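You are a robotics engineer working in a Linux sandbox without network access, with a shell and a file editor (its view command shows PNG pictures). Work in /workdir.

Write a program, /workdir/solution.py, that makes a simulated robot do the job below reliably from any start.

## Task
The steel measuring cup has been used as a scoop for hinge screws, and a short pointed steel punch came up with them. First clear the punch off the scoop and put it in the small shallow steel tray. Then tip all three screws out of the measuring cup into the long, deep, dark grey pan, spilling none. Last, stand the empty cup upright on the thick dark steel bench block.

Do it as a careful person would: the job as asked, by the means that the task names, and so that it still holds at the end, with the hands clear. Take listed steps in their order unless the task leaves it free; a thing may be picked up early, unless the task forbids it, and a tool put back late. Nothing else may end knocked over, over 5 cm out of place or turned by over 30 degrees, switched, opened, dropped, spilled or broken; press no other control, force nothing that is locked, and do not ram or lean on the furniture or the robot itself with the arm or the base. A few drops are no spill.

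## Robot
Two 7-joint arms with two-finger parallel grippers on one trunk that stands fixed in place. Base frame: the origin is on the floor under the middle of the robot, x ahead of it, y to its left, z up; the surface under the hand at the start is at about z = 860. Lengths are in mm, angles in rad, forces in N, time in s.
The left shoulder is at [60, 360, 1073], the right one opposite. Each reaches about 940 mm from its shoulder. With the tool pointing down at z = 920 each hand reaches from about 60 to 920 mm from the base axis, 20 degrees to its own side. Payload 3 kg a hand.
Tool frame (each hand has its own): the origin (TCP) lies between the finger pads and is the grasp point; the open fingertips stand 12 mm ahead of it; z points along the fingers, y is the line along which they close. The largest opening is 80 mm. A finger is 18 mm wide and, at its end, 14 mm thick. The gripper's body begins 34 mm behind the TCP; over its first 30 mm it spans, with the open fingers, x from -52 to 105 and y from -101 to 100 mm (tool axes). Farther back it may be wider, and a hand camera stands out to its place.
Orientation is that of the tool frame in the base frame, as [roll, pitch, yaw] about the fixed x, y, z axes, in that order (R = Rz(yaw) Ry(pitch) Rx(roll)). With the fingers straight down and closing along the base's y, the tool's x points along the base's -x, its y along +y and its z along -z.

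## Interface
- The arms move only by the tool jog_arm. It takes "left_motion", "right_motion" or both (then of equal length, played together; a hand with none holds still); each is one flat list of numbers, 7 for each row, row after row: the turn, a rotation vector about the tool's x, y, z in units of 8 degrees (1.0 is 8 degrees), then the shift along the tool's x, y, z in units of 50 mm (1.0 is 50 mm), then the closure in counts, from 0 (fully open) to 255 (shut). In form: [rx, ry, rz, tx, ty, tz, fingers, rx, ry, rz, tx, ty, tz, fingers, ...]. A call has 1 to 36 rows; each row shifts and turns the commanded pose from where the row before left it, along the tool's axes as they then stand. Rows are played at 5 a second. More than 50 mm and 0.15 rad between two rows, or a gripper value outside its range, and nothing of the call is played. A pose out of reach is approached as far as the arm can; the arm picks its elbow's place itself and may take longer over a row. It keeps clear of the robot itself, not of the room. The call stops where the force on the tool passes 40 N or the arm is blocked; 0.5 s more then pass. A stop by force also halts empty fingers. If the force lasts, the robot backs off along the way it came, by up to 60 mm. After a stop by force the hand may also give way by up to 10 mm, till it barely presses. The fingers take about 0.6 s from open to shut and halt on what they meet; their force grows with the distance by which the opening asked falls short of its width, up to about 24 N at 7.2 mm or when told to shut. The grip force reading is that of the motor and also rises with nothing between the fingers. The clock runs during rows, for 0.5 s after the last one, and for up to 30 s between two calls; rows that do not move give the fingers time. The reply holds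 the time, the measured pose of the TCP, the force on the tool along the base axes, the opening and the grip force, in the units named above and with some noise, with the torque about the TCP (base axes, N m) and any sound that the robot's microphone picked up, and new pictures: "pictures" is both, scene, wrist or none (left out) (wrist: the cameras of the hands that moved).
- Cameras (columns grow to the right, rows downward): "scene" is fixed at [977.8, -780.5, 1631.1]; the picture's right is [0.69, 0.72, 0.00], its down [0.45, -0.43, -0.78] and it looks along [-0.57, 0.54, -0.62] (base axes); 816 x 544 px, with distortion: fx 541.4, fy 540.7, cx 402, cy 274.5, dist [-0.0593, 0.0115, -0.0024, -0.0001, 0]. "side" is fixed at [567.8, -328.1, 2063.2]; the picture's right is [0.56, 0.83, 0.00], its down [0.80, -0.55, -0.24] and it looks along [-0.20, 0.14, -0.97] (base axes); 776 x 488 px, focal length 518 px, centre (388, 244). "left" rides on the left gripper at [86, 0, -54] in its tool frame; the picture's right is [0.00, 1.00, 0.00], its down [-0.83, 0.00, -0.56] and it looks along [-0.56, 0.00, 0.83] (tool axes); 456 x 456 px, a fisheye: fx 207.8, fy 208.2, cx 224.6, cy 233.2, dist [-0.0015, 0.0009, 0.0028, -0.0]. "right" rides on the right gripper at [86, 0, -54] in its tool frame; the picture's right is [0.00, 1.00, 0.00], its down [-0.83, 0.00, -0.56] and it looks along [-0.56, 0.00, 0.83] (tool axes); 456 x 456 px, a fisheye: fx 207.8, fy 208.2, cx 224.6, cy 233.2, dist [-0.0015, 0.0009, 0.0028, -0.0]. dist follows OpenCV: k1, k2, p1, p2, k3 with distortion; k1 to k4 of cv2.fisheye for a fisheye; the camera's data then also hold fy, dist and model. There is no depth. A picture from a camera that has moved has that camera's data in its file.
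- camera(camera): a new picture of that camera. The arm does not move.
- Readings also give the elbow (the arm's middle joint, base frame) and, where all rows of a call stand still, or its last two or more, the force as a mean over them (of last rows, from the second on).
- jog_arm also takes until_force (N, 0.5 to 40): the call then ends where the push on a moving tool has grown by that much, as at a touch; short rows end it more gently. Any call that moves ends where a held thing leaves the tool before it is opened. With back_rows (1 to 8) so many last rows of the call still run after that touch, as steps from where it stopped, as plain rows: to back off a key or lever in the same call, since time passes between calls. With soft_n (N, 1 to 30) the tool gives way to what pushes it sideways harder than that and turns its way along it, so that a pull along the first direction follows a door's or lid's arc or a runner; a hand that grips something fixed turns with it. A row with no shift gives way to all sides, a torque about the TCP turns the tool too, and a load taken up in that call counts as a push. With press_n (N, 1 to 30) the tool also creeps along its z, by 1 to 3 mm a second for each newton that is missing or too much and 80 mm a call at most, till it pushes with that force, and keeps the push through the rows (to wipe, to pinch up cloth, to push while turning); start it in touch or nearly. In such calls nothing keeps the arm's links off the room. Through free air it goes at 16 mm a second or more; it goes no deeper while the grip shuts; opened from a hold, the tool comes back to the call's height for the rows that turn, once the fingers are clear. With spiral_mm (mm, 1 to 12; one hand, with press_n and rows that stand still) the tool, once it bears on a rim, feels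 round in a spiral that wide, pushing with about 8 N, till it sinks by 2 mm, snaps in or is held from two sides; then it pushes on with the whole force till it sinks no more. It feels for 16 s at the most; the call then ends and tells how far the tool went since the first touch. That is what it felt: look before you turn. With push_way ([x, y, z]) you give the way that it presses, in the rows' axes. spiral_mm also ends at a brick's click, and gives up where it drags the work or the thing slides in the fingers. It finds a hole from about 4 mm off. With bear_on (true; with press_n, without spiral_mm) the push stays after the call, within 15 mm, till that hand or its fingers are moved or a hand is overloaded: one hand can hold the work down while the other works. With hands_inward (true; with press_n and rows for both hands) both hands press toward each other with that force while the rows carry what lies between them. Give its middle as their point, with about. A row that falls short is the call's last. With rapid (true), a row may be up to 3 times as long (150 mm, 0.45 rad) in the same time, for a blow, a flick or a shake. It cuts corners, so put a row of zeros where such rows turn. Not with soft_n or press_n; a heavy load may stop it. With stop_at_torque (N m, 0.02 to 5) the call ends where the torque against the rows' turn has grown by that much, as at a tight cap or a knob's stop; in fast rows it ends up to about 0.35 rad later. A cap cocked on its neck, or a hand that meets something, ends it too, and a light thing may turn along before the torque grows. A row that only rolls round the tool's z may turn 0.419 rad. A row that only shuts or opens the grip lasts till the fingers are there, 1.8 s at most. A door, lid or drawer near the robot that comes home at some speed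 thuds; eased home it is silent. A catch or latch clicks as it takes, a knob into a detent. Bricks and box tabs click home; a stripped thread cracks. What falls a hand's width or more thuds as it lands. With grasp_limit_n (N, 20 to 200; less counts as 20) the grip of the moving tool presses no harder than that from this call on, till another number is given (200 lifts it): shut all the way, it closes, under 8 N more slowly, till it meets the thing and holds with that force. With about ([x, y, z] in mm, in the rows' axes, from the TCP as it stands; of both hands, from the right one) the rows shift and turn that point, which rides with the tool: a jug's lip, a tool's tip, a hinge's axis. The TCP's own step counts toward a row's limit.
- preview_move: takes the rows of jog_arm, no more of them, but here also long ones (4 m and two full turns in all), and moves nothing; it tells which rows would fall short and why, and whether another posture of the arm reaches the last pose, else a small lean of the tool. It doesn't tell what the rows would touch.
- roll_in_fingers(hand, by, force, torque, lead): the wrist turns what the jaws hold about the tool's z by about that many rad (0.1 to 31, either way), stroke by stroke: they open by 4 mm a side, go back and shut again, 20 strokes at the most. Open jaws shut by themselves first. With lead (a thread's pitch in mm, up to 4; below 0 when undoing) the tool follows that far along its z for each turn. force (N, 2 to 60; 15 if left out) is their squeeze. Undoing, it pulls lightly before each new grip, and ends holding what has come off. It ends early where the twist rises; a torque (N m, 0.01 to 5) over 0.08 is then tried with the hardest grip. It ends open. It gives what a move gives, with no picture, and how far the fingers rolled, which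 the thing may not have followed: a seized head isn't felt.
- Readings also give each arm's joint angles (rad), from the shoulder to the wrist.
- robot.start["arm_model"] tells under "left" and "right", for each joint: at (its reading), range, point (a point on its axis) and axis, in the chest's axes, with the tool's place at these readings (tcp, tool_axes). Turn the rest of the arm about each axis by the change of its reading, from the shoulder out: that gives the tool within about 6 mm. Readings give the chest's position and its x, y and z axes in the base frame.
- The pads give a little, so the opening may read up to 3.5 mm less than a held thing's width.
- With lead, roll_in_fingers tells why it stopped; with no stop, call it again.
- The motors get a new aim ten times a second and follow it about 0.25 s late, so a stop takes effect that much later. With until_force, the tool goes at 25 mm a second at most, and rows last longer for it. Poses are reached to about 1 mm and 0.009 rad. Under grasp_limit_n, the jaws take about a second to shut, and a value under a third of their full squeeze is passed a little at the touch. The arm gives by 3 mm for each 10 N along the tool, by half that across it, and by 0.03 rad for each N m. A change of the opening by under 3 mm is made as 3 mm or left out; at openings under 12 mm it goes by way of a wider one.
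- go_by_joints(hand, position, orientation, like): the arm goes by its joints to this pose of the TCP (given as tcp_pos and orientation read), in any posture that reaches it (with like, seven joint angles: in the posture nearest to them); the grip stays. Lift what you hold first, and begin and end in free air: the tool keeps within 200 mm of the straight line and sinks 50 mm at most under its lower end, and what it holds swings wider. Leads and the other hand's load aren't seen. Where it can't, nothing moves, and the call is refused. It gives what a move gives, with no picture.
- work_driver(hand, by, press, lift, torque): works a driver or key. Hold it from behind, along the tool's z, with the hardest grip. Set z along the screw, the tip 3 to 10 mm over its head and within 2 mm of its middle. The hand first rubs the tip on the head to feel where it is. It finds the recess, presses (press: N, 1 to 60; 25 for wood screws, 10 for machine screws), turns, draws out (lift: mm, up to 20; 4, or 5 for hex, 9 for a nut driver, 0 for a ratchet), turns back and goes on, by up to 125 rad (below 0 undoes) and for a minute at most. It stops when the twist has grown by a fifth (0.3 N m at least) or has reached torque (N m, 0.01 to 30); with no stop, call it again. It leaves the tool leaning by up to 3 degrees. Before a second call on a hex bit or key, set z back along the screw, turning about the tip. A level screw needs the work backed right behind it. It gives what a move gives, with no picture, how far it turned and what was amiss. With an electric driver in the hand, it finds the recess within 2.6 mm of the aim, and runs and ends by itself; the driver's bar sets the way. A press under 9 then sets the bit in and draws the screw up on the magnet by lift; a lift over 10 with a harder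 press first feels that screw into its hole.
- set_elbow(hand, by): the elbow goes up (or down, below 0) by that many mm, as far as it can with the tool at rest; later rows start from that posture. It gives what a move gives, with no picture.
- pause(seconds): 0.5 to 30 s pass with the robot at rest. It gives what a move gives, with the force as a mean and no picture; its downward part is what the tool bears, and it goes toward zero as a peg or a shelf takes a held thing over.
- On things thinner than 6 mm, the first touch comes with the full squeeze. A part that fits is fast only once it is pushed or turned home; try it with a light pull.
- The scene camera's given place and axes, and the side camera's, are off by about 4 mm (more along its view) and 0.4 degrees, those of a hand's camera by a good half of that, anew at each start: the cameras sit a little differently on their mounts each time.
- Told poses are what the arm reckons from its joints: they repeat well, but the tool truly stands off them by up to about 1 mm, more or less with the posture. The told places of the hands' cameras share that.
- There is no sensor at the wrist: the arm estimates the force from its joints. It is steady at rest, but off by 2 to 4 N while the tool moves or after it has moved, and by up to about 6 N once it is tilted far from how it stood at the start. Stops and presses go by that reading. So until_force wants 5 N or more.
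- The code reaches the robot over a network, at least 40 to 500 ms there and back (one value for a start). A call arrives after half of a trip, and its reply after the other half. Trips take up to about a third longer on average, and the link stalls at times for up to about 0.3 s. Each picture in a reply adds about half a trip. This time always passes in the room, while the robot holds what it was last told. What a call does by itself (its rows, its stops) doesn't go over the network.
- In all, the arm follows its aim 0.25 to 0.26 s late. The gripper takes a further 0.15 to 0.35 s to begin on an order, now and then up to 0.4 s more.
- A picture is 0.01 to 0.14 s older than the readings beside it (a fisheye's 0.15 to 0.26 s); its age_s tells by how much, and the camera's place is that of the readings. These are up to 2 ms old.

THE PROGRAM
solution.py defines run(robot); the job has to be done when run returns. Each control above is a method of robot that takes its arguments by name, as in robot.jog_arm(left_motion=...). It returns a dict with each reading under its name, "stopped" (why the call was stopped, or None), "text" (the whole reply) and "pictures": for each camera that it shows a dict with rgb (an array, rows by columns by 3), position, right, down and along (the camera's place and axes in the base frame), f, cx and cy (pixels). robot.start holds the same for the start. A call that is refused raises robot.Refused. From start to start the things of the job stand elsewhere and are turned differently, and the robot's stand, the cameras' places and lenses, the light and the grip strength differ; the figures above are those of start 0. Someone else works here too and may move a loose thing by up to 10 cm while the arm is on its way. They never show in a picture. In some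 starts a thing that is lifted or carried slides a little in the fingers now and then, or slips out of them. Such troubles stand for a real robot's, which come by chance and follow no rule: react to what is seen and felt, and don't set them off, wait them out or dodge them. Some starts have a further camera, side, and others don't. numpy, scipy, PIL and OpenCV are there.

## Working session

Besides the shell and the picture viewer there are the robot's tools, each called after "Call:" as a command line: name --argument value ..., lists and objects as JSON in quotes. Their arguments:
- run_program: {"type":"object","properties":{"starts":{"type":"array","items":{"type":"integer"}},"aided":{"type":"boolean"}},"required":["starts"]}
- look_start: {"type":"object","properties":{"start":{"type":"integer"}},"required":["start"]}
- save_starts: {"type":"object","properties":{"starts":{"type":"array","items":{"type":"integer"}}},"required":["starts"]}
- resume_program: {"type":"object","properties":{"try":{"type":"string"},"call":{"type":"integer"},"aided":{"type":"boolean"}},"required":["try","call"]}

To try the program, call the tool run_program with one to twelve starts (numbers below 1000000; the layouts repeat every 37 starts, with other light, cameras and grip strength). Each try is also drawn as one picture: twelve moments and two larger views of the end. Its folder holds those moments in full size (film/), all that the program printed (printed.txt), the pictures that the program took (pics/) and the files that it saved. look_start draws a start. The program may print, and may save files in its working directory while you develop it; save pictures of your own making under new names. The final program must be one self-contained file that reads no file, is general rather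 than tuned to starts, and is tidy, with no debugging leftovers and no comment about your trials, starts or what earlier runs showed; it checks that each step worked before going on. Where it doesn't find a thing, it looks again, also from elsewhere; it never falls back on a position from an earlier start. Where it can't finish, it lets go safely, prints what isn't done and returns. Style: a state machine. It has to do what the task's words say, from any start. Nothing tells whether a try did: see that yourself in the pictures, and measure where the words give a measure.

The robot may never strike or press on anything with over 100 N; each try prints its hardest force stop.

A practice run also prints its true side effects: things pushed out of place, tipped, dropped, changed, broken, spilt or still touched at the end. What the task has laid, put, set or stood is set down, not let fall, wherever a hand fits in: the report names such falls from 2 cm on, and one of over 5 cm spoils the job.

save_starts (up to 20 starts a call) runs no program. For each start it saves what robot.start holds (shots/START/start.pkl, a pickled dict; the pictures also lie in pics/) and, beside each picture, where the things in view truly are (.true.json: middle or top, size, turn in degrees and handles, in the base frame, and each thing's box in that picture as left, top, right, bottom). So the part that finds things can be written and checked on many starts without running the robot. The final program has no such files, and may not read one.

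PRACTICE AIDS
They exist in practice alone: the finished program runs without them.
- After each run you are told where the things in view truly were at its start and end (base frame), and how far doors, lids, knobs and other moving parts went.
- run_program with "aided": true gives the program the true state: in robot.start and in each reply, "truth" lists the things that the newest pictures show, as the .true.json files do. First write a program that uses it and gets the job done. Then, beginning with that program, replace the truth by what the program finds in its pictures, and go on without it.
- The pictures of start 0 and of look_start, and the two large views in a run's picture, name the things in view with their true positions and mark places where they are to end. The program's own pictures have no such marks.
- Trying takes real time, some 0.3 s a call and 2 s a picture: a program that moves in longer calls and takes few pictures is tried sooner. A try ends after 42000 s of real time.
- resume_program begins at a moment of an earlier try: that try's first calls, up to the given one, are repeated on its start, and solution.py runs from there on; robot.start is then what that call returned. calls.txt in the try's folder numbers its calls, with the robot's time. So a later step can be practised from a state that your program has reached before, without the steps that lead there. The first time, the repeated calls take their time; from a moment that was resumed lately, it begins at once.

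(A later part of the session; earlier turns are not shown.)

```bash
cd /workdir && ls -la . dev runs && cat dev/core.py
```

```text
.:
total 48
drwxr-xr-x  7 agent agent  4096 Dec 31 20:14 .
drwxr-xr-x 22 root  root   4096 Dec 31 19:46 ..
drwxr-xr-x  2 agent agent  4096 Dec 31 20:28 dev
drwxr-xr-x  2 agent agent  4096 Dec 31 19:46 pics
drwxr-xr-x  9 agent agent  4096 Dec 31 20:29 runs
drwxr-xr-x 42 agent agent  4096 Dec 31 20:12 shots
-rw-r--r--  1 agent agent 20474 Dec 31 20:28 solution.py
drwxr-xr-x  3 agent agent  4096 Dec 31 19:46 start0

dev:
total 80
drwxr-xr-x 2 agent agent 4096 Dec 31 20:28 .
drwxr-xr-x 7 agent agent 4096 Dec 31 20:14 ..
-rw-r--r-- 1 agent agent 8486 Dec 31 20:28 aid1.py
-rw-r--r-- 1 agent agent 2980 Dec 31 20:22 base.py
-rw-r--r-- 1 agent agent 1529 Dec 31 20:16 cam.py
-rw-r--r-- 1 agent agent 4726 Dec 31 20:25 core.py
-rw-r--r-- 1 agent agent 1398 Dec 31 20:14 e1.py
-rw-r--r-- 1 agent agent 3197 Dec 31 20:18 e2.py
-rw-r--r-- 1 agent agent  710 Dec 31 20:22 e3.py
-rw-r--r-- 1 agent agent  886 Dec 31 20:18 kin.py
-rw-r--r-- 1 agent agent  711 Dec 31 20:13 mont.py
-rw-r--r-- 1 agent agent 7262 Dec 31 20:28 motion.py
-rw-r--r-- 1 agent agent  745 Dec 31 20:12 summ.py
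-rw-r--r-- 1 agent agent 2258 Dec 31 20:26 t_plan.py
-rw-r--r-- 1 agent agent 1216 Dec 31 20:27 t_plan2.py
-rw-r--r-- 1 agent agent  593 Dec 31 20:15 tile.py

runs:
total 36
drwxr-xr-x 9 agent agent 4096 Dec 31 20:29 .
drwxr-xr-x 7 agent agent 4096 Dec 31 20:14 ..
drwxr-xr-x 4 agent agent 4096 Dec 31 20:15 003_start0
drwxr-xr-x 4 agent agent 4096 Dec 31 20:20 004_start0
drwxr-xr-x 4 agent agent 4096 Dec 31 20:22 005_start4
drwxr-xr-x 4 agent agent 4096 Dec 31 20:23 006_start4
drwxr-xr-x 4 agent agent 4096 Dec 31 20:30 007_start1
drwxr-xr-x 4 agent agent 4096 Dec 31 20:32 007_start2
drwxr-xr-x 4 agent agent 4096 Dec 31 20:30 007_start3
import math
from dataclasses import dataclass

import cv2
import numpy as np
from scipy import ndimage, optimize
from scipy.spatial.transform import Rotation

deg = math.radians

# Sizes of the parts, mm.
BENCH = 860.0
SIZE = {"tray": (120.0, 90.0, 18.0), "pan": (250.0, 130.0, 70.0), "block": (160.0, 110.0, 50.0)}
CUP_RADIUS, CUP_HEIGHT = 39.0, 52.0
HANDLE_FROM, HANDLE_TO, HANDLE_WIDTH = 42.0, 124.0, 18.0
PUNCH_LENGTH, PUNCH_RADIUS = 114.0, 7.5

DOWN = np.diag([-1.0, 1.0, -1.0])
CAMERA_AT = np.array([86.0, 0.0, -54.0])


def wrap(angle):
    return (angle + np.pi) % (2 * np.pi) - np.pi


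def heading(yaw):
    return np.array([math.cos(yaw), math.sin(yaw), 0.0])


def turn(axis, angle):
    """Rotation matrices about one unit axis, for an angle or an array of angles."""
    k = np.cross(np.eye(3), axis)
    angle = np.asarray(angle, float)[..., None, None]
    return np.eye(3) + np.sin(angle) * k + (1 - np.cos(angle)) * (k @ k)


def attitude(yaw, pitch):
    return turn((0, 0, 1), yaw) @ turn((0, 1, 0), pitch)


def tool_axes(pose):
    """A pose is (x, y, z, yaw, pitch): the line of closing always stays level."""
    pose = np.asarray(pose, float)
    return attitude(pose[..., 3], pose[..., 4]) @ DOWN


def shifted(pose, x=0.0, y=0.0, z=0.0):
    return np.asarray(pose, float) + (x, y, z, 0, 0)


def at_height(pose, z):
    return shifted(pose, z=z - pose[2])


@dataclass
class Thing:
    """Where a thing is: the middle of its top outline (of the punch: of its axis) and its turn."""
    at: np.ndarray
    yaw: float
    score: float = 1.0


# Balls (x, y, z, radius) that fill out the hand, in the tool frame.
HAND_BALLS = np.array(
    [(0, y, z, 22) for y in (-82, -50, -17, 17, 50, 82) for z in (-54, -88)]
    + [(-36, 0, -60, 22), (96, 0, -65, 19), (58, 0, -82, 10)]
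    + [(0, 0, z, 48) for z in (-150, -205, -255)], float)


def box_distance(points, box):
    """Distance of points from an upright box (x, y, yaw, half length, half width, top)."""
    x, y, yaw, half_length, half_width, top = box
    dx, dy = points[..., 0] - x, points[..., 1] - y
    c, s = math.cos(yaw), math.sin(yaw)
    out = np.stack([abs(c * dx + s * dy) - half_length, abs(c * dy - s * dx) - half_width,
                    points[..., 2] - top], -1)
    return np.linalg.norm(np.maximum(out, 0), axis=-1) + np.minimum(out.max(-1), 0)


class Kinematics:
    """One arm's joints, for judging many candidate paths at once."""

    def __init__(self, start, side):
        model = start["arm_model"][side]
        chest, origin = np.array(start["chest axes"]).T, np.array(start["chest position"])
        self.rest = np.array(model["at"])
        self.low, self.high = np.array(model["range"]).T
        self.points = np.array(model["point"]) @ chest.T + origin
        axes = np.array(model["axis"]) @ chest.T
        self.axes = axes / np.linalg.norm(axes, axis=1, keepdims=True)
        self.tcp = chest @ model["tcp"] + origin
        self.tool = Rotation.from_matrix(chest @ np.array(model["tool_axes"]).T).as_matrix()
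        self.shoulder = self.points[0]

    def forward(self, q):
        rot, shift = np.tile(np.eye(3), (len(q), 1, 1)), np.zeros((len(q), 3))
        points, axes = [], []
        for i in range(7):
            points.append(rot @ self.points[i] + shift)
            axes.append(rot @ self.axes[i])
            rot = rot @ turn(self.axes[i], q[:, i] - self.rest[i])
            shift = points[-1] - rot @ self.points[i]
        return rot @ self.tcp + shift, rot @ self.tool, np.stack(points, 1), np.stack(axes, 1)

    def follow(self, q, poses):
        """Tracks paths of poses (n, steps, 5) from joints q: joints, joint places and misses, mm."""
        lever = 250.0
        q = np.array(np.broadcast_to(q, (len(poses), 7)))
        wanted = tool_axes(poses)
        joints, places, misses = [], [], []
        for k in range(poses.shape[1]):
            for attempt in range(4):
                tcp, tool, points, axes = self.forward(q)
                twist = np.cross(tool, wanted[:, k], axis=1).sum(2) / 2
                miss = np.hstack([poses[:, k, :3] - tcp, lever * twist])
                if attempt == 3:
                    break
                jacobian = np.concatenate([np.cross(axes, tcp[:, None] - points), lever * axes], 2)
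                gram = np.einsum("nji,njk->nik", jacobian, jacobian) + 100 * np.eye(6)
                step = jacobian @ np.linalg.solve(gram, miss[..., None])
                q = np.clip(q + np.clip(step[..., 0], -0.3, 0.3), self.low, self.high)
            joints.append(q)
            places.append(points)
            misses.append(np.linalg.norm(miss, axis=1))
        return np.stack(joints, 1), np.stack(places, 1), np.stack(misses, 1)
```

```bash
cd /workdir && cat dev/motion.py && cat dev/aid1.py
```

```text
OPEN_WIDTH = 80.0
# The robot's own post and the two arms' pedestals, as boxes.
TRUNK = [(-160, 0, 0, 30, 30, 2000), (60, 360, 0, 70, 70, 1130), (60, -360, 0, 70, 70, 1130)]
UNFIT = 50.0


class Trouble(Exception):
    """A step did not go as planned; the state machine takes a fresh look."""


class Arm:
    """One arm of the robot: its readings, its moves and its camera."""

    def __init__(self, robot, side, readings):
        self.robot, self.side, self.readings = robot, side, readings
        self.kinematics = Kinematics(robot.start, side)
        self.closure = 0.0

    def read(self, name):
        return np.array(self.readings[f"{self.side}_{name}"], float)

    @property
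    def frame(self):
        return self.read("tcp_pos"), Rotation.from_euler("xyz", self.read("orientation")).as_matrix()

    @property
    def pose(self):
        tcp, axes = self.frame
        yaw = math.atan2(-axes[0, 1], axes[1, 1])
        return np.array([*tcp, yaw, math.atan2(-axes[:, 2] @ heading(yaw), -axes[2, 2])])

    def rows(self, poses):
        tcp, axes = self.frame
        rows = []
        for pose, next_axes in zip(poses, tool_axes(poses)):
            twist = Rotation.from_matrix(axes.T @ next_axes).as_rotvec()
            rows.append([*twist / deg(8), *axes.T @ (pose[:3] - tcp) / 50, self.closure])
            tcp, axes = pose[:3], next_axes
        return rows

    def play(self, rows, **options):
        """Plays rows and returns why they were stopped, or None."""
        for first in range(0, len(rows), 36):
            motion = [float(value) for row in rows[first:first + 36] for value in row]
            reply = self.robot.jog_arm(**{self.side + "_motion": motion}, pictures="none", **options)
            self.readings.update(reply)
            if reply["stopped"]:
                return reply["stopped"]
        return None

    def move(self, path, pace=40.0, swing=0.13, eased=True, **options):
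        """Follows straight legs through the poses of the path, at pace mm and swing rad a row."""
        here, poses = self.pose, []
        for goal in np.atleast_2d(path):
            leg = goal - here
            count = math.ceil(max(np.linalg.norm(leg[:3]) / pace, math.hypot(*leg[3:]) / swing, 0.1))
            parts = (np.arange(count + 1) + 0.5) / count if eased else (np.arange(count) + 1) / count
            poses += [here + min(part, 1) * leg for part in parts]
            here = goal
        return self.play(self.rows(np.array(poses)), **options)

    def go(self, path, **options):
        """As move, but anything short of arriving is trouble."""
        stopped = self.move(path, **options)
        miss = self.pose - np.atleast_2d(path)[-1]
        if stopped or np.linalg.norm(miss[:3]) > 5 or np.abs(wrap(miss[3:])).max() > 0.05:
            raise Trouble(f"the {self.side} hand did not arrive ({stopped or 'it fell short'})")

    def set_opening(self, width):
        self.closure = 255 * (1 - width / OPEN_WIDTH)
        self.play([[0] * 6 + [self.closure]] * 3)

    def picture(self):
        return self.robot.camera(camera=self.side)["pictures"][self.side]

    def balls(self):
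        """Balls (x, y, z, radius) that fill out this arm as it stands."""
        _, _, places, _ = self.kinematics.forward(self.read("joint angles")[None])
        return body_balls(self.pose[None], places)[0]

    def can_follow(self, path):
        reply = self.robot.preview_move(
            **{self.side + "_motion": [float(v) for row in self.rows(self.legs(path)) for v in row]})
        return "fall short" not in reply["text"]

    def legs(self, path):
        """The path with its turns cut small enough to leave no doubt which way round they go."""
        here, poses = self.pose, []
        for goal in path:
            count = math.ceil(max(math.hypot(*(goal - here)[3:]) / 0.8, 0.1))
            poses += list(np.linspace(here, goal, count + 1)[1:])
            here = goal
        return np.array(poses)


def body_balls(poses, places):
    """Balls of the hand and then of the arm's links, from tool poses and joint places."""
    hand = poses[..., None, :3] + np.einsum("...ij,bj->...bi", tool_axes(poses), HAND_BALLS[:, :3])
    parts = np.linspace(0, 1, 6)[:, None]
    forearm = places[..., 3:4, :] * (1 - parts) + places[..., 4:5, :] * parts
    upper_arm = (places[..., 1:2, :] + places[..., 2:3, :]) / 2
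    centres = np.concatenate([hand, forearm, upper_arm], -2)
    radii = np.concatenate([HAND_BALLS[:, 3], np.full(7, 70.0)])
    return np.concatenate([centres, np.broadcast_to(radii[:, None], centres.shape[:-1] + (1,))], -1)


def unwound(paths, yaw):
    """Each path with its yaws running on from the given yaw, once for each way round to its start."""
    paths = np.array(paths, float)
    first = wrap(paths[:, 0, 3] - yaw)
    paths[..., 3] += (yaw + first - paths[:, 0, 3])[:, None]
    other_way = paths.copy()
    other_way[..., 3] -= (2 * np.pi * np.sign(first))[:, None]
    return np.concatenate([paths, other_way])


def path_costs(kinematics, joints, pose, paths, boxes, other_balls):
    """How awkward each path (n, keys, 5) is for an arm that sets out from the given joints and pose.

    Reach, room to the joints' ends, room to things and to the other arm all count. From UNFIT
    on, a path is not to be taken. Also returns the joints at the paths' ends."""
    keys = np.concatenate([np.broadcast_to(pose, (len(paths), 5))[:, None], paths], 1)
    legs = np.diff(keys, axis=1)
    lengths, turns = np.linalg.norm(legs[..., :3], axis=-1), np.linalg.norm(legs[..., 3:], axis=-1)
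    counts = np.ceil(np.maximum(lengths / 60, turns / 0.25).max(0) + 1e-6).astype(int)
    poses = np.concatenate([keys[:, k, None] + legs[:, k, None] * (np.arange(n)[:, None] + 1) / n
                            for k, n in enumerate(counts)], 1)
    q, places, misses = kinematics.follow(joints, poses)

    def shortfall(room, wanted):
        return np.maximum(0, 1 - room / wanted).reshape(len(paths), -1).max(1) ** 2

    balls = body_balls(poses, places)
    centres, radii = balls[..., :3], balls[..., 3]
    hand, links = np.s_[..., :len(HAND_BALLS) - 3], np.s_[..., len(HAND_BALLS) - 3:]
    room = centres[..., 2] - BENCH - radii
    for box in boxes:
        room = np.minimum(room, box_distance(centres, box) - radii)
    wrist = np.r_[:len(HAND_BALLS), len(HAND_BALLS) + 5]
    to_trunk = np.min([box_distance(centres[..., wrist, :], box) for box in TRUNK], 0) - radii[..., wrist]
    coarse = balls[..., [0, 10, 13, 16, 17, 18, 20, 22, 23], None, :]
    others = other_balls[[0, 10, 13, 16, 17, 18, 19, 20, 21, 22, 23, 24]]
    to_other = (np.linalg.norm(coarse[..., :3] - others[:, :3], axis=-1) - coarse[..., 3] - others[:, 3])

    terms = [0.001 * lengths.sum(1) + 0.3 * turns.sum(1),
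             2 * UNFIT * (misses.max(1) > 3),
             80 * shortfall(np.minimum(q - kinematics.low, kinematics.high - q), 0.22),
             60 * shortfall(q[..., 3] - 0.47, 0.45),
             80 * shortfall(room[hand], 18),
             80 * shortfall(room[links], 50),
             80 * shortfall(to_trunk, 40),
             80 * shortfall(to_other, 80)]
    cost = sum(terms)
    path_costs.terms, path_costs.q = np.array(terms).T, q  #DEV
    return cost, q[:, -1], balls

import json, pickle
np.set_printoptions(suppress=True,precision=1,linewidth=200)
NAMES={'tray':'screw tray','pan':'degreasing pan','block':'steel bench block','cup':'measuring cup','punch':'centre punch'}
class Spy:
    "logs the truth and readings beside every picture"
    def __init__(s,robot):
        s.r=robot; s.start=robot.start; s.Refused=robot.Refused; s.raw={}; s.log=[]; s.rd=dict(robot.start); s.tag='start'; s.note(robot.start)
    def note(s,rep):
        s.rd.update(rep)
        if rep.get('pictures') and 'truth' in rep:
            for t in rep['truth']:
                o=s.raw.get(t['name'])
                if t['name'] in NAMES.values() and o and t['name'] not in s.held and (np.linalg.norm(np.subtract(o['centre'],t['centre']))>4 or abs(o['yaw']-t['yaw'])>4):
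                    print(f"   TRUTH t={s.rd['time_s']} [{s.tag}]",t['name'],o['centre'],o['yaw'],'->',t['centre'],t['yaw'],'tilt',t['tilt'])
                s.raw[t['name']]=t
            s.screws=[t['centre'] for t in rep['truth'] if t['name']=='hinge screw']
            for c,p in rep['pictures'].items():
                q={k:v for k,v in p.items() if k!='rgb'}; q['png']=cv2.imencode('.png',p['rgb'])[1]
                s.log.append(dict(tag=s.tag,cam=c,pic=q,truth=rep['truth'],held=list(s.held),rd={k:v for k,v in s.rd.items() if k not in('pictures','truth','text','arm_model')}))
        if rep.get('stopped') and 'as much as was asked' not in rep['stopped']: print(f"   STOP t={s.rd['time_s']} [{s.tag}]",rep['stopped'][:150],s.rd['left_tcp_pos'],s.rd['left_opening'],s.rd['right_opening'])
        for k in rep:
            if 'sound' in k or 'hear' in k or 'micro' in k: print('   SOUND',s.rd['time_s'],k,rep[k])
        return rep
    held=()
    def __getattr__(s,n): return lambda **k:s.note(getattr(s.r,n)(**k))
    def save(s): pickle.dump(s.log,open('log.pkl','wb'))
    def thing(s,n):
        t=s.raw[NAMES[n]]; c=np.array(t['centre'],float); y=deg(t['yaw'])
        if n=='cup': return Thing(c-42.5*heading(y)+[0,0,26],y)
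        if n=='punch': return Thing(c,y+np.pi/2)
        return Thing(np.array([c[0],c[1],t['foot_top_z'][1]]),y)

LEAN=deg(45)
def cup_pose(at,yaw,tip=0): return np.array([*(at+attitude(yaw,-tip)@[70,0,-2]),yaw,LEAN-tip])
def pour(pan,yaw,tip,z): return cup_pose(np.array([*pan.at[:2],z])-attitude(yaw,-tip)@[-39,0,0],yaw,tip)
def punch_pose(at,yaw,flip,lean):
    "yaw: toward the point"
    g=at-12*heading(yaw); return np.array([g[0],g[1],at[2]+6.5+3*abs(math.sin(lean)),yaw+flip*np.pi,lean])
def run(robot):
    spy=Spy(robot)
    try: job(spy)
    except Trouble as e:
        print('TROUBLE',e); spy.held=(); spy.tag='trouble'
        spy.pause(seconds=1.5)
        for c in robot.start['pictures']: spy.camera(camera=c)
    finally: spy.save()
def job(spy):
    rd=spy.rd; L,R=Arm(spy,'left',rd),Arm(spy,'right',rd)
    def boxes(): return [(*spy.thing(n).at[:2],spy.thing(n).yaw,SIZE[n][0]/2,SIZE[n][1]/2,spy.thing(n).at[2]) for n in SIZE if n!='tray']
    def best(arm,paths,extra=0,what=''):
        other=R if arm is L else L; P=unwound(paths,arm.pose[3])
        c,q,b=path_costs(arm.kinematics,arm.read('joint angles'),arm.pose,P,boxes(),other.balls()); c=c+np.tile(np.broadcast_to(extra,len(paths)),2); k=c.argmin()
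        print(what,arm.side,'cost',c[k].round(1),path_costs.terms[k],np.degrees(P[k,[0,-1],3:]).ravel()); return P[k],k%len(paths),c[k]
    def look(arm,tag,more=()):
        spy.tag=tag; arm.play([[0]*6+[arm.closure]]); arm.picture()
        for c in more: spy.camera(camera=c)
    def inhand(arm,n):
        t=spy.raw[NAMES[n]]; p,A=arm.frame
        print(f"   inhand t={rd['time_s']} [{spy.tag}]",n,A.T@(np.array(t['centre'])-p),'tilt',t['tilt'],'dyaw',round(float(np.degrees(wrap(deg(t['yaw'])-arm.pose[3])))),'open',arm.read('opening'),arm.read('gripper_force'))
    R.go([[420,-300,1250,0,0]]); look(R,'survey'); L.go([[420,230,1250,0,0]]); look(L,'survey')
    R.go([[300,-640,1250,-0.8,0]])
    # punch
    def plan_punch():
        pu,tr=spy.thing('punch'),spy.thing('tray'); paths=[];opts=[];extra=[]
        for flip in(0,1):
            for lean in np.radians([0,15,30,40])*(1 if flip else -1):
                for a in tr.yaw+np.radians([33,-33,147,-147]):
                    a=pu.yaw+wrap(a-pu.yaw); g=punch_pose(pu.at,pu.yaw,flip,lean); e=punch_pose(np.array([*tr.at[:2],869.5]),a,flip,lean)
                    paths.append([shifted(g,z=70),g,at_height(g,975),at_height(e,975),e]); opts.append((flip,lean,a))
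                    hb=body_balls(e,np.zeros((7,3)))[:len(HAND_BALLS)]; extra.append(0.1*((hb[:,0]+hb[:,3]).max()-tr.at[0])+3*abs(lean))
        p,k,c=best(L,paths,extra,'punch'); return p,opts[k]
    p,o=plan_punch(); L.closure=140; L.go(p[:1]); look(L,'over punch')
    p,o=plan_punch(); L.go([p[0],shifted(p[1],z=30)]); look(L,'near punch')
    p,o=plan_punch(); L.go([shifted(p[1],z=30),p[1]],pace=15); L.set_opening(0); spy.held=[NAMES['punch']]
    L.go(p[2:3],pace=20); look(L,'punch lifted'); inhand(L,'punch')
    L.go(p[3:4],pace=30); look(L,'over tray',['scene']); inhand(L,'punch')
    def lay():
        tr=spy.thing('tray'); y=L.pose[3]-o[0]*np.pi
        a=min(y+wrap(tr.yaw+np.radians([33,-33,147,-147])-y),key=lambda a:abs(a-y)); return punch_pose(np.array([*tr.at[:2],869.5]),a,o[0],o[1])
    e=lay(); L.go([at_height(e,975),shifted(e,z=40)],pace=25); look(L,'near tray'); inhand(L,'punch')
    e=lay(); L.go([shifted(e,z=40),shifted(e,z=12)],pace=15); L.move([shifted(e,z=-4)],pace=4,until_force=5); print('laid at dz',L.pose[2]-e[2])
    L.set_opening(30); spy.held=(); L.go([shifted(e,z=110)],pace=25); look(L,'punch laid')
    # cup
    def plan_cup(arm):
        cu=spy.thing('cup'); g=cup_pose(cu.at,cu.yaw); back=shifted(g,*(35*heading(cu.yaw)[:2]),50)
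        return best(arm,[[at_height(back,1030),back,g,shifted(g,z=20)]],0,'cup')[0]
    def take(arm):
        p=plan_cup(arm); arm.closure=110; arm.go([at_height(arm.pose,max(1030,arm.pose[2])),p[0]]); look(arm,'over cup')
        p=plan_cup(arm); arm.go(p[:2]); look(arm,'near cup')
        p=plan_cup(arm); arm.go(p[1:3],pace=15); arm.set_opening(0); spy.held=[NAMES['cup']]
        arm.go(p[3:],pace=10); look(arm,'cup lifted'); inhand(arm,'cup')
    take(L)
    def pours(pan,a): return [pour(pan,a,deg(t),z) for t,z in [(0,1000),(45,985),(70,965),(90,950),(105,950),(120,950),(90,955),(45,985),(0,1000)]]
    up=at_height(L.pose,1000); L.go([up],pace=25); look(L,'cup high'); inhand(L,'cup')
    def plan_pour():
        y=L.pose[3]; return best(L,[pours(spy.thing('pan'),a) for a in np.radians(np.arange(0,360,15))],0,'pour')[0]
    p=plan_pour(); L.go(p[:1],pace=30,swing=0.12); look(L,'over pan',['scene']); inhand(L,'cup')
    p=np.array(pours(spy.thing('pan'),p[0,3])); L.go(p[:1]); L.go(p[1:4],swing=0.1,eased=False); L.go(p[4:6],swing=0.04,eased=False); L.play([[0]*6+[255]]*3)
    look(L,'tipped'); inhand(L,'cup'); print('screws',spy.screws)
    L.go(p[6:8],eased=False); look(L,'tipped back'); print('screws',spy.screws); L.go(p[8:]); look(L,'upright'); inhand(L,'cup')
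    def plan_stand(arm,at,z=1000,yaws=np.arange(0,360,15)):
        return best(arm,[[at_height(cup_pose(at,a),z),cup_pose(at,a)] for a in np.radians(yaws)],0,'stand')
    def stand(arm,where,yaws=np.arange(0,360,15)):
        p=plan_stand(arm,where(),1000,yaws)[0]; arm.go([at_height(arm.pose,1000),p[0]],pace=30); look(arm,'over stand',['scene']); inhand(arm,'cup')
        e=cup_pose(where(),p[0,3]); arm.go([at_height(e,1000),shifted(e,z=25)],pace=20); look(arm,'near stand'); inhand(arm,'cup')
        e=cup_pose(where(),p[0,3]); arm.go([shifted(e,z=25),shifted(e,z=8)],pace=12); arm.move([shifted(e,z=-4)],pace=3,until_force=5); print('stood at dz',arm.pose[2]-e[2])
        arm.set_opening(45); spy.held=(); b=shifted(e,*(20*heading(e[3])[:2]),40); arm.go([b,shifted(b,z=50)],pace=25); look(arm,'stood')
    onblock=lambda:spy.thing('block').at+[0,0,52]
    if plan_stand(L,onblock())[2]<15: stand(L,onblock); last=L
    else:
        pan,bl=spy.thing('pan'),spy.thing('block'); spot=np.array([bl.at[0]+20,(pan.at[1]-60+bl.at[1]+60)/2-20,912])
        stand(L,lambda:spot,[165,180,195]); L.go([at_height(L.pose,1150)]); L.go([best(L,[[[380,330,1250,0,0]]])[0][0]])
        take(R); stand(R,onblock); last=R
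    last.go([at_height(last.pose,1150)]); pan=spy.thing('pan')
    L.go(best(L,[[[pan.at[0]+50,pan.at[1]+30,1150,0,0],[pan.at[0]+50,pan.at[1],1050,0,0]]])[0]); look(L,'end',['scene']); print('screws',spy.screws,'pan',pan)
```

```bash
cd /workdir && cat dev/cam.py dev/tile.py dev/mont.py dev/t_plan.py dev/t_plan2.py; cat shots/0/pics/*scene.true.json | head -80; ls shots/0/pics
```

```text
import json,cv2,numpy as np,pickle,glob
def load(f):
    f=f[:-4] if f.endswith('.png') else f
    p=json.load(open(f+'.json'))
    for k in ['position','right','down','along','dist']:
        if k in p: p[k]=np.array(p[k],float)
    p['rgb']=cv2.imread(f+'.png')[:,:,::-1].copy()
    return p
def project(p,X):
    X=np.asarray(X,float)-p['position']
    x,y,z=X@p['right'],X@p['down'],X@p['along']
    if p.get('model')=='fisheye':
        r=np.hypot(x,y)+1e-9; t=np.arctan2(r,z); k=p['dist']; t2=t*t
        s=t*(1+t2*(k[0]+t2*(k[1]+t2*(k[2]+t2*k[3]))))/r
        u,v=x*s,y*s
    else:
        u,v=x/z,y/z
        if 'dist' in p:
            k1,k2,p1,p2,k3=p['dist']; r2=u*u+v*v; g=1+r2*(k1+r2*(k2+r2*k3))
            u,v=u*g+2*p1*u*v+p2*(r2+2*u*u),v*g+p1*(r2+2*v*v)+2*p2*u*v
    return np.stack([u*p['f']+p['cx'],v*p.get('fy',p['f'])+p['cy']],-1)
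def ortho(p,c,half,z,res):
    "image rows = x (down), cols = y"
    hx,hy=(half,half) if np.isscalar(half) else half
    xs=np.arange(-hx,hx+1e-6,res)+c[0]; ys=np.arange(-hy,hy+1e-6,res)+c[1]
    X=np.stack([*np.meshgrid(xs,ys,indexing='ij'),np.full((len(xs),len(ys)),z)],-1)
    uv=project(p,X).astype(np.float32)
    return cv2.remap(p['rgb'],uv[...,0],uv[...,1],cv2.INTER_CUBIC)
def grid(im,res,step=10):
    im=im.copy(); h,w=im.shape[:2]
    for k in range(-50,51):
        i=int(round((h-1)/2+k*step/res)); j=int(round((w-1)/2+k*step/res))
        col=(255,255,0) if k%5==0 else (0,255,255)
        if 0<=i<h: im[i,::6]=col
        if 0<=j<w: im[::6,j]=col
    return im
import sys,cv2,numpy as np
out,cols,sc=sys.argv[1],int(sys.argv[2]),float(sys.argv[3])
ims=[]
for f in sys.argv[4:]:
    im=cv2.imread(f); im=cv2.resize(im,None,fx=sc,fy=sc,interpolation=cv2.INTER_AREA if sc<1 else cv2.INTER_CUBIC)
    cv2.putText(im,f.split('/')[-1][:-4],(5,15),0,0.5,(0,255,255),1); ims.append(im)
h=max(i.shape[0] for i in ims); w=max(i.shape[1] for i in ims)
ims=[np.pad(i,((0,h-i.shape[0]),(0,w-i.shape[1]),(0,0))) for i in ims]
while len(ims)%cols: ims.append(np.zeros_like(ims[0]))
cv2.imwrite(out,np.vstack([np.hstack(ims[k:k+cols]) for k in range(0,len(ims),cols)]))
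import pickle,sys,numpy as np,cv2
cam=sys.argv[1]; ids=[int(a) for a in sys.argv[4:]]; cols=int(sys.argv[2]); sc=float(sys.argv[3])
ims=[]
for i in ids:
    s=pickle.load(open(f'shots/{i}/start.pkl','rb'))
    im=s['pictures'][cam]['rgb'][:,:,::-1].copy()
    im=cv2.resize(im,None,fx=sc,fy=sc,interpolation=cv2.INTER_AREA if sc<1 else cv2.INTER_CUBIC)
    cv2.putText(im,str(i),(5,20),0,0.7,(0,255,255),2)
    ims.append(im)
h=max(i.shape[0] for i in ims); w=max(i.shape[1] for i in ims)
ims=[np.pad(i,((0,h-i.shape[0]),(0,w-i.shape[1]),(0,0))) for i in ims]
while len(ims)%cols: ims.append(np.zeros_like(ims[0]))
cv2.imwrite('/tmp/m.png',np.vstack([np.hstack(ims[k:k+cols]) for k in range(0,len(ims),cols)]))
import sys,pickle,json,glob,time
exec(open('dev/core.py').read()+open('dev/motion.py').read())
np.set_printoptions(suppress=True,linewidth=220,precision=2)
def truth(i):
    th={}
    for f in glob.glob(f'shots/{i}/pics/*.true.json'):
        for t in json.load(open(f))['things']: th[t['name']]=t
    T={}
    for n,k in [('tray','screw tray'),('pan','degreasing pan'),('block','steel bench block')]:
        t=th[k]; T[n]=Thing(np.array([*t['centre'][:2],t['foot_top_z'][1]]),deg(t['yaw']))
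    t=th['measuring cup']; T['cup']=Thing(np.array([*t['centre'][:2],912])-42.5*heading(deg(t['yaw'])),deg(t['yaw']))
    t=th['centre punch']; T['punch']=Thing(np.array(t['centre']),deg(t['yaw']+90))
    return T
def boxes(T): return [(*T[n].at[:2],T[n].yaw,SIZE[n][0]/2,SIZE[n][1]/2,T[n].at[2]) for n in SIZE]
LEAN=deg(40)
def cup_pose(at,yaw,tip=0,lean=LEAN): return np.array([*(at+attitude(yaw,-tip)@[68,0,-2]),yaw,lean-tip])
def pour(pan,yaw,tip,z): return cup_pose(np.array([*pan.at[:2],z])-attitude(yaw,-tip)@[-39,0,0],yaw,tip)
if __name__=='__main__':
  for i in range(37):
    s=pickle.load(open(f'shots/{i}/start.pkl','rb')); T=truth(i); B=boxes(T)
    R=type('R',(),{'start':s}); rd=dict(s); L,Rr=Arm(R,'left',rd),Arm(R,'right',rd)
    park=np.array([[[300,-640,1250,-0.8,0]]],float)
    c,qr,b=path_costs(Rr.kinematics,Rr.read('joint angles'),Rr.pose,park,B,L.balls()); ob=b[0,-1]
    g=cup_pose(T['cup'].at,T['cup'].yaw); t0=time.time()
    P=np.array([[shifted(g,z=90),g,shifted(g,z=90)]+[pour(T['pan'],a,deg(t),z) for t,z in [(0,1005),(30,995),(60,975),(90,950),(110,950),(130,950),(90,950),(60,975),(0,1005)]] for a in np.radians(np.arange(-90,150,15))])
    c,q,b=path_costs(L.kinematics,L.read('joint angles'),L.pose,P,B,ob); k=c.argmin()
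    P2=unwound([[cup_pose(T['block'].at+[0,0,100],a),cup_pose(T['block'].at+[0,0,52],a)] for a in np.radians(np.arange(0,360,15))],P[k,-1,3])
    c2,q2,b2=path_costs(L.kinematics,q[k],P[k,-1],P2,B,ob); k2=c2.argmin()
    print(i,'pour az',round(np.degrees(P[k,-1,3])),c[k].round(1),'n ok',(c<10).sum(),'maxy-cup',((b[k,...,1]+b[k,...,3]).max()-T['cup'].at[1]).round(),'| block',round(np.degrees(P2[k2,-1,3])),c2[k2].round(1),'dist',np.linalg.norm(T['block'].at[:2]-[60,360]).round(),round(time.time()-t0,2))
__name__='x'; exec(open('dev/t_plan.py').read())
LEAN=deg(float(sys.argv[1]))
def cup_pose(at,yaw,tip=0): return np.array([*(at+attitude(yaw,-tip)@[float(sys.argv[2]),0,-2]),yaw,LEAN-tip])
for i in map(int,sys.argv[3:]):
    s=pickle.load(open(f'shots/{i}/start.pkl','rb')); T=truth(i); B=boxes(T)
    R=type('R',(),{'start':s}); rd=dict(s); L,Rr=Arm(R,'left',rd),Arm(R,'right',rd)
    park=np.array([[[300,-640,1250,-0.8,0]]],float)
    c,qr,b=path_costs(Rr.kinematics,Rr.read('joint angles'),Rr.pose,park,B,L.balls()); ob=b[0,-1]
    g=cup_pose(T['cup'].at,T['cup'].yaw); A=np.array([(a0,a) for a in np.arange(-225,121,15) for a0 in [90,60,30,-90,-120,a]])
    P=np.array([[shifted(g,z=90),g,shifted(g,z=90),pour(T['pan'],a0,0,1000)]+[pour(T['pan'],a,deg(t),z) for t,z in [(45,985),(70,965),(90,950),(105,950),(120,950),(130,972),(90,955),(45,985)]] for a0,a in np.radians(A)])
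    c,q,b=path_costs(L.kinematics,L.read('joint angles'),L.pose,P,B,ob); k=c.argmin()
    print(i,T['pan'].at[:2],A[k],c[k].round(1),path_costs.terms[k].round(),np.unique(A[c<c[k]+8,1]),'same',c[A[:,0]==A[:,1]].min().round(),((b[k,...,1]+b[k,...,3]).max()-T['cup'].at[1]).round(),((b[k,...,0]+b[k,...,3]).max()-T['cup'].at[0]).round())
{"time_s": 0.0, "things": [{"name": "centre punch", "centre": [451.0, 249.0, 918.0], "size": [15.0, 114.0, 15.0], "yaw": -91.0, "tilt": 2, "foot_top_z": [909.0, 927.0], "box": [543, 208, 584, 231]}, {"name": "screw tray", "centre": [701.0, -41.0, 869.0], "size": [120.0, 90.0, 18.0], "yaw": -100.0, "tilt": 0, "foot_top_z": [860.0, 878.0], "box": [545, 322, 624, 381]}, {"name": "measuring cup", "centre": [450.0, 292.0, 886.0], "size": [165.0, 78.0, 52.0], "yaw": 90.0, "tilt": 0, "foot_top_z": [860.0, 912.0], "handles": [[450.0, 341.0, 910.0]], "box": [544, 204, 592, 248]}, {"name": "degreasing pan", "centre": [415.0, -12.0, 895.0], "size": [250.0, 130.0, 70.0], "yaw": -114.0, "tilt": 0, "foot_top_z": [860.0, 930.0], "box": [422, 230, 546, 302]}, {"name": "steel bench block", "centre": [429.0, -535.0, 885.0], "size": [160.0, 110.0, 50.0], "yaw": 44.0, "tilt": 0, "foot_top_z": [860.0, 910.0], "box": [233, 370, 342, 443]}, {"name": "left fixing tab", "centre": [922.0, 170.0, 1125.0], "moves": "turns", "axis": [0.0, -1.0, 0.0], "pivot": [915.0, 170.0, 1115.0], "now": 50.0, "shut_open": [0.0, 60.0], "box": [788, 240, 811, 255]}, {"name": "screwdriver", "centre": [657.0, -206.0, 872.0], "size": [205.0, 25.0, 25.0], "yaw": -10.0, "tilt": 0, "foot_top_z": [859.0, 885.0], "box": [475, 344, 558, 422]}, {"name": "steel offcut", "centre": [575.0, -397.0, 866.0], "size": [66.0, 22.0, 12.0], "yaw": -85.0, "tilt": 0, "foot_top_z": [860.0, 872.0], "box": [390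, 405, 424, 435]}, {"name": "locker box door stop", "centre": [833.0, 208.0, 985.0], "moves": "turns", "axis": [0.0, 0.0, -1.0], "pivot": [838.0, 214.0, 882.0], "now": 40.0, "shut_open": [-45.0, 60.0]}, {"name": "locker box door panel", "centre": [685.0, 276.0, 870.0], "size": [307.0, 20.0, 201.0], "yaw": -92.0, "tilt": 90, "foot_top_z": [860.0, 880.0], "box": [577, 228, 705, 325]}, {"name": "right fixing tab", "centre": [922.0, -60.0, 1125.0], "moves": "turns", "axis": [0.0, -1.0, 0.0], "pivot": [915.0, -60.0, 1115.0], "now": 50.0, "shut_open": [0.0, 60.0], "box": [737, 305, 764, 322]}, {"name": "spare locker key", "centre": [610.0, 65.0, 862.0], "size": [68.0, 22.0, 4.0], "yaw": -20.0, "tilt": 0, "foot_top_z": [860.0, 864.0], "box": [562, 295, 587, 315]}, {"name": "locker box hinge", "centre": [834.0, -55.0, 985.0], "moves": "turns", "axis": [0.0, 0.0, 1.0], "pivot": [841.0, -68.0, 882.0], "now": 0.0, "shut_open": [0.0, 95.0]}]}000_left.json
000_left.png
000_left.true.json
000_right.json
000_right.png
000_right.true.json
000_scene.json
000_scene.png
000_scene.true.json
000_side.json
000_side.png
000_side.true.json
```

```bash
cd /workdir && ls runs/007_start2/pics | head -80 && cat runs/007_start2/printed.txt | head -60
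```

```text
000_left.json
000_left.png
000_right.json
000_right.png
000_scene.json
000_scene.png
000_side.json
000_side.png
003_right.json
003_right.png
007_left.json
007_left.png
012_left.json
012_left.png
016_left.json
016_left.png
022_left.json
022_left.png
026_left.json
026_left.png
027_scene.json
027_scene.png
030_left.json
030_left.png
038_left.json
038_left.png
042_left.json
042_left.png
046_left.json
046_left.png
052_left.json
052_left.png
056_left.json
056_left.png
060_left.json
060_left.png
061_scene.json
061_scene.png
069_left.json
069_left.png
073_left.json
073_left.png
077_left.json
077_left.png
081_left.json
081_left.png
082_scene.json
082_scene.png
087_scene.json
087_scene.png
088_right.json
088_right.png
089_left.json
089_left.png
090_side.json
090_side.png
punch left cost 4.8 [1.1 0.  0.  0.  0.  0.  0.  0. ] [ -1. -15.  17. -15.]
punch left cost 4.4 [0.7 0.  0.  0.  0.  0.  0.  0. ] [ -1. -15.  17. -15.]
punch left cost 4.4 [0.8 0.  0.  0.  0.  0.  0.  0. ] [ -1. -15.  17. -15.]
   TRUTH t=28.4 [punch lifted] measuring cup [550.0, 442.0, 886.0] 90.0 -> [552.0, 452.0, 886.0] 89.0 tilt 0
   inhand t=28.4 [punch lifted] punch [-10.4  -0.5  10.5] tilt 2 dyaw -90 open 14.3 34.3
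   inhand t=34.5 [over tray] punch [-9.1 -0.2  9.7] tilt 2 dyaw -90 open 14.3 34.1
   inhand t=39.6 [near tray] punch [-9.6 -0.3  9.3] tilt 2 dyaw -90 open 14.3 34.3
laid at dz -0.2764571353075098
   TRUTH t=50.6 [punch laid] centre punch [751.0, 51.0, 910.0] -73.0 -> [751.0, 50.0, 869.0] -73.0 tilt 0
cup left cost 1.1 [1.1 0.  0.  0.  0.  0.  0.  0. ] [89. 45. 89. 45.]
cup left cost 0.2 [0.2 0.  0.  0.  0.  0.  0.  0. ] [89. 45. 89. 45.]
cup left cost 0.2 [0.2 0.  0.  0.  0.  0.  0.  0. ] [89. 45. 89. 45.]
   inhand t=71.2 [cup lifted] cup [ 2.3 -0.  36.8] tilt 1 dyaw -1 open 17.6 33.4
   inhand t=75.1 [cup high] cup [ 2.3  0.9 36.7] tilt 1 dyaw -1 open 17.6 33.9
pour left cost 2.9 [2.9 0.  0.  0.  0.  0.  0.  0. ] [-60.  45. -60.  45.]
   inhand t=83.0 [over pan] cup [ 1.8  1.5 36.3] tilt 3 dyaw 0 open 17.6 34.3
   SOUND 94.4 heard thud, thud
   inhand t=97.3 [tipped] cup [-0.6  0.5 37.7] tilt 121 dyaw -179 open 17.8 34.1
screws []
screws [[583.0, 238.0, 867.0], [519.0, 187.0, 868.0], [544.0, 222.0, 868.0]]
   inhand t=107.5 [upright] cup [ 1.3  1.9 37.2] tilt 4 dyaw -1 open 17.8 33.9
stand left cost 1.2 [1.2 0.  0.  0.  0.  0.  0.  0. ] [-195.   45. -195.   45.]
stand left cost 1.2 [1.2 0.  0.  0.  0.  0.  0.  0. ] [-195.   45. -195.   45.]
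   inhand t=115.2 [over stand] cup [ 1.8  1.7 36.4] tilt 4 dyaw -1 open 17.8 33.9
TROUBLE the left hand did not arrive (it fell short)
   TRUTH t=124.9 [trouble] measuring cup [485.0, -380.0, 975.0] 164.0 -> [449.0, -395.0, 973.0] 72.0 tilt 4
```

View /workdir/start0/pics/000_scene.png

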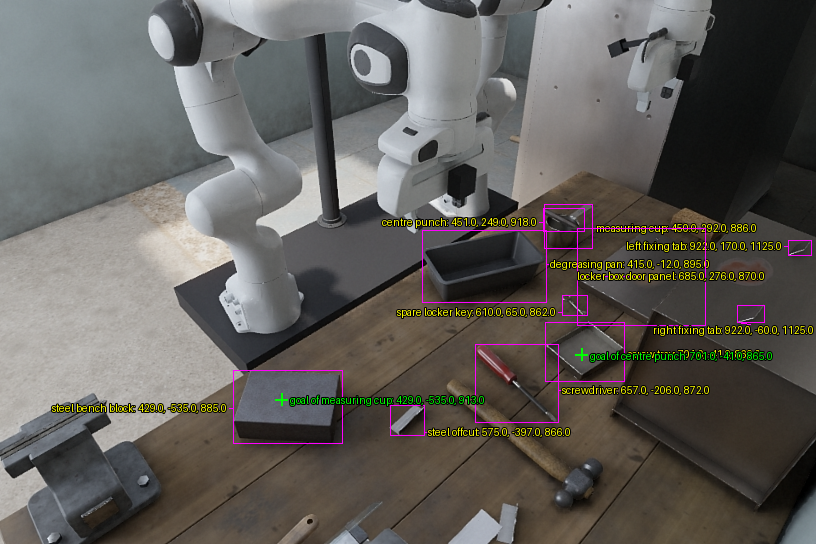

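```bash
cd /workdir/runs/007_start2/pics && python ../../../dev/tile.py /tmp/a.png 4 0.9 003_right.png 007_left.png 012_left.png 016_left.png 022_left.png 026_left.png 030_left.png 038_left.png 042_left.png 046_left.png 052_left.png 056_left.png 060_left.png 069_left.png 073_left.png 081_left.png
```

```text
(no output)
```

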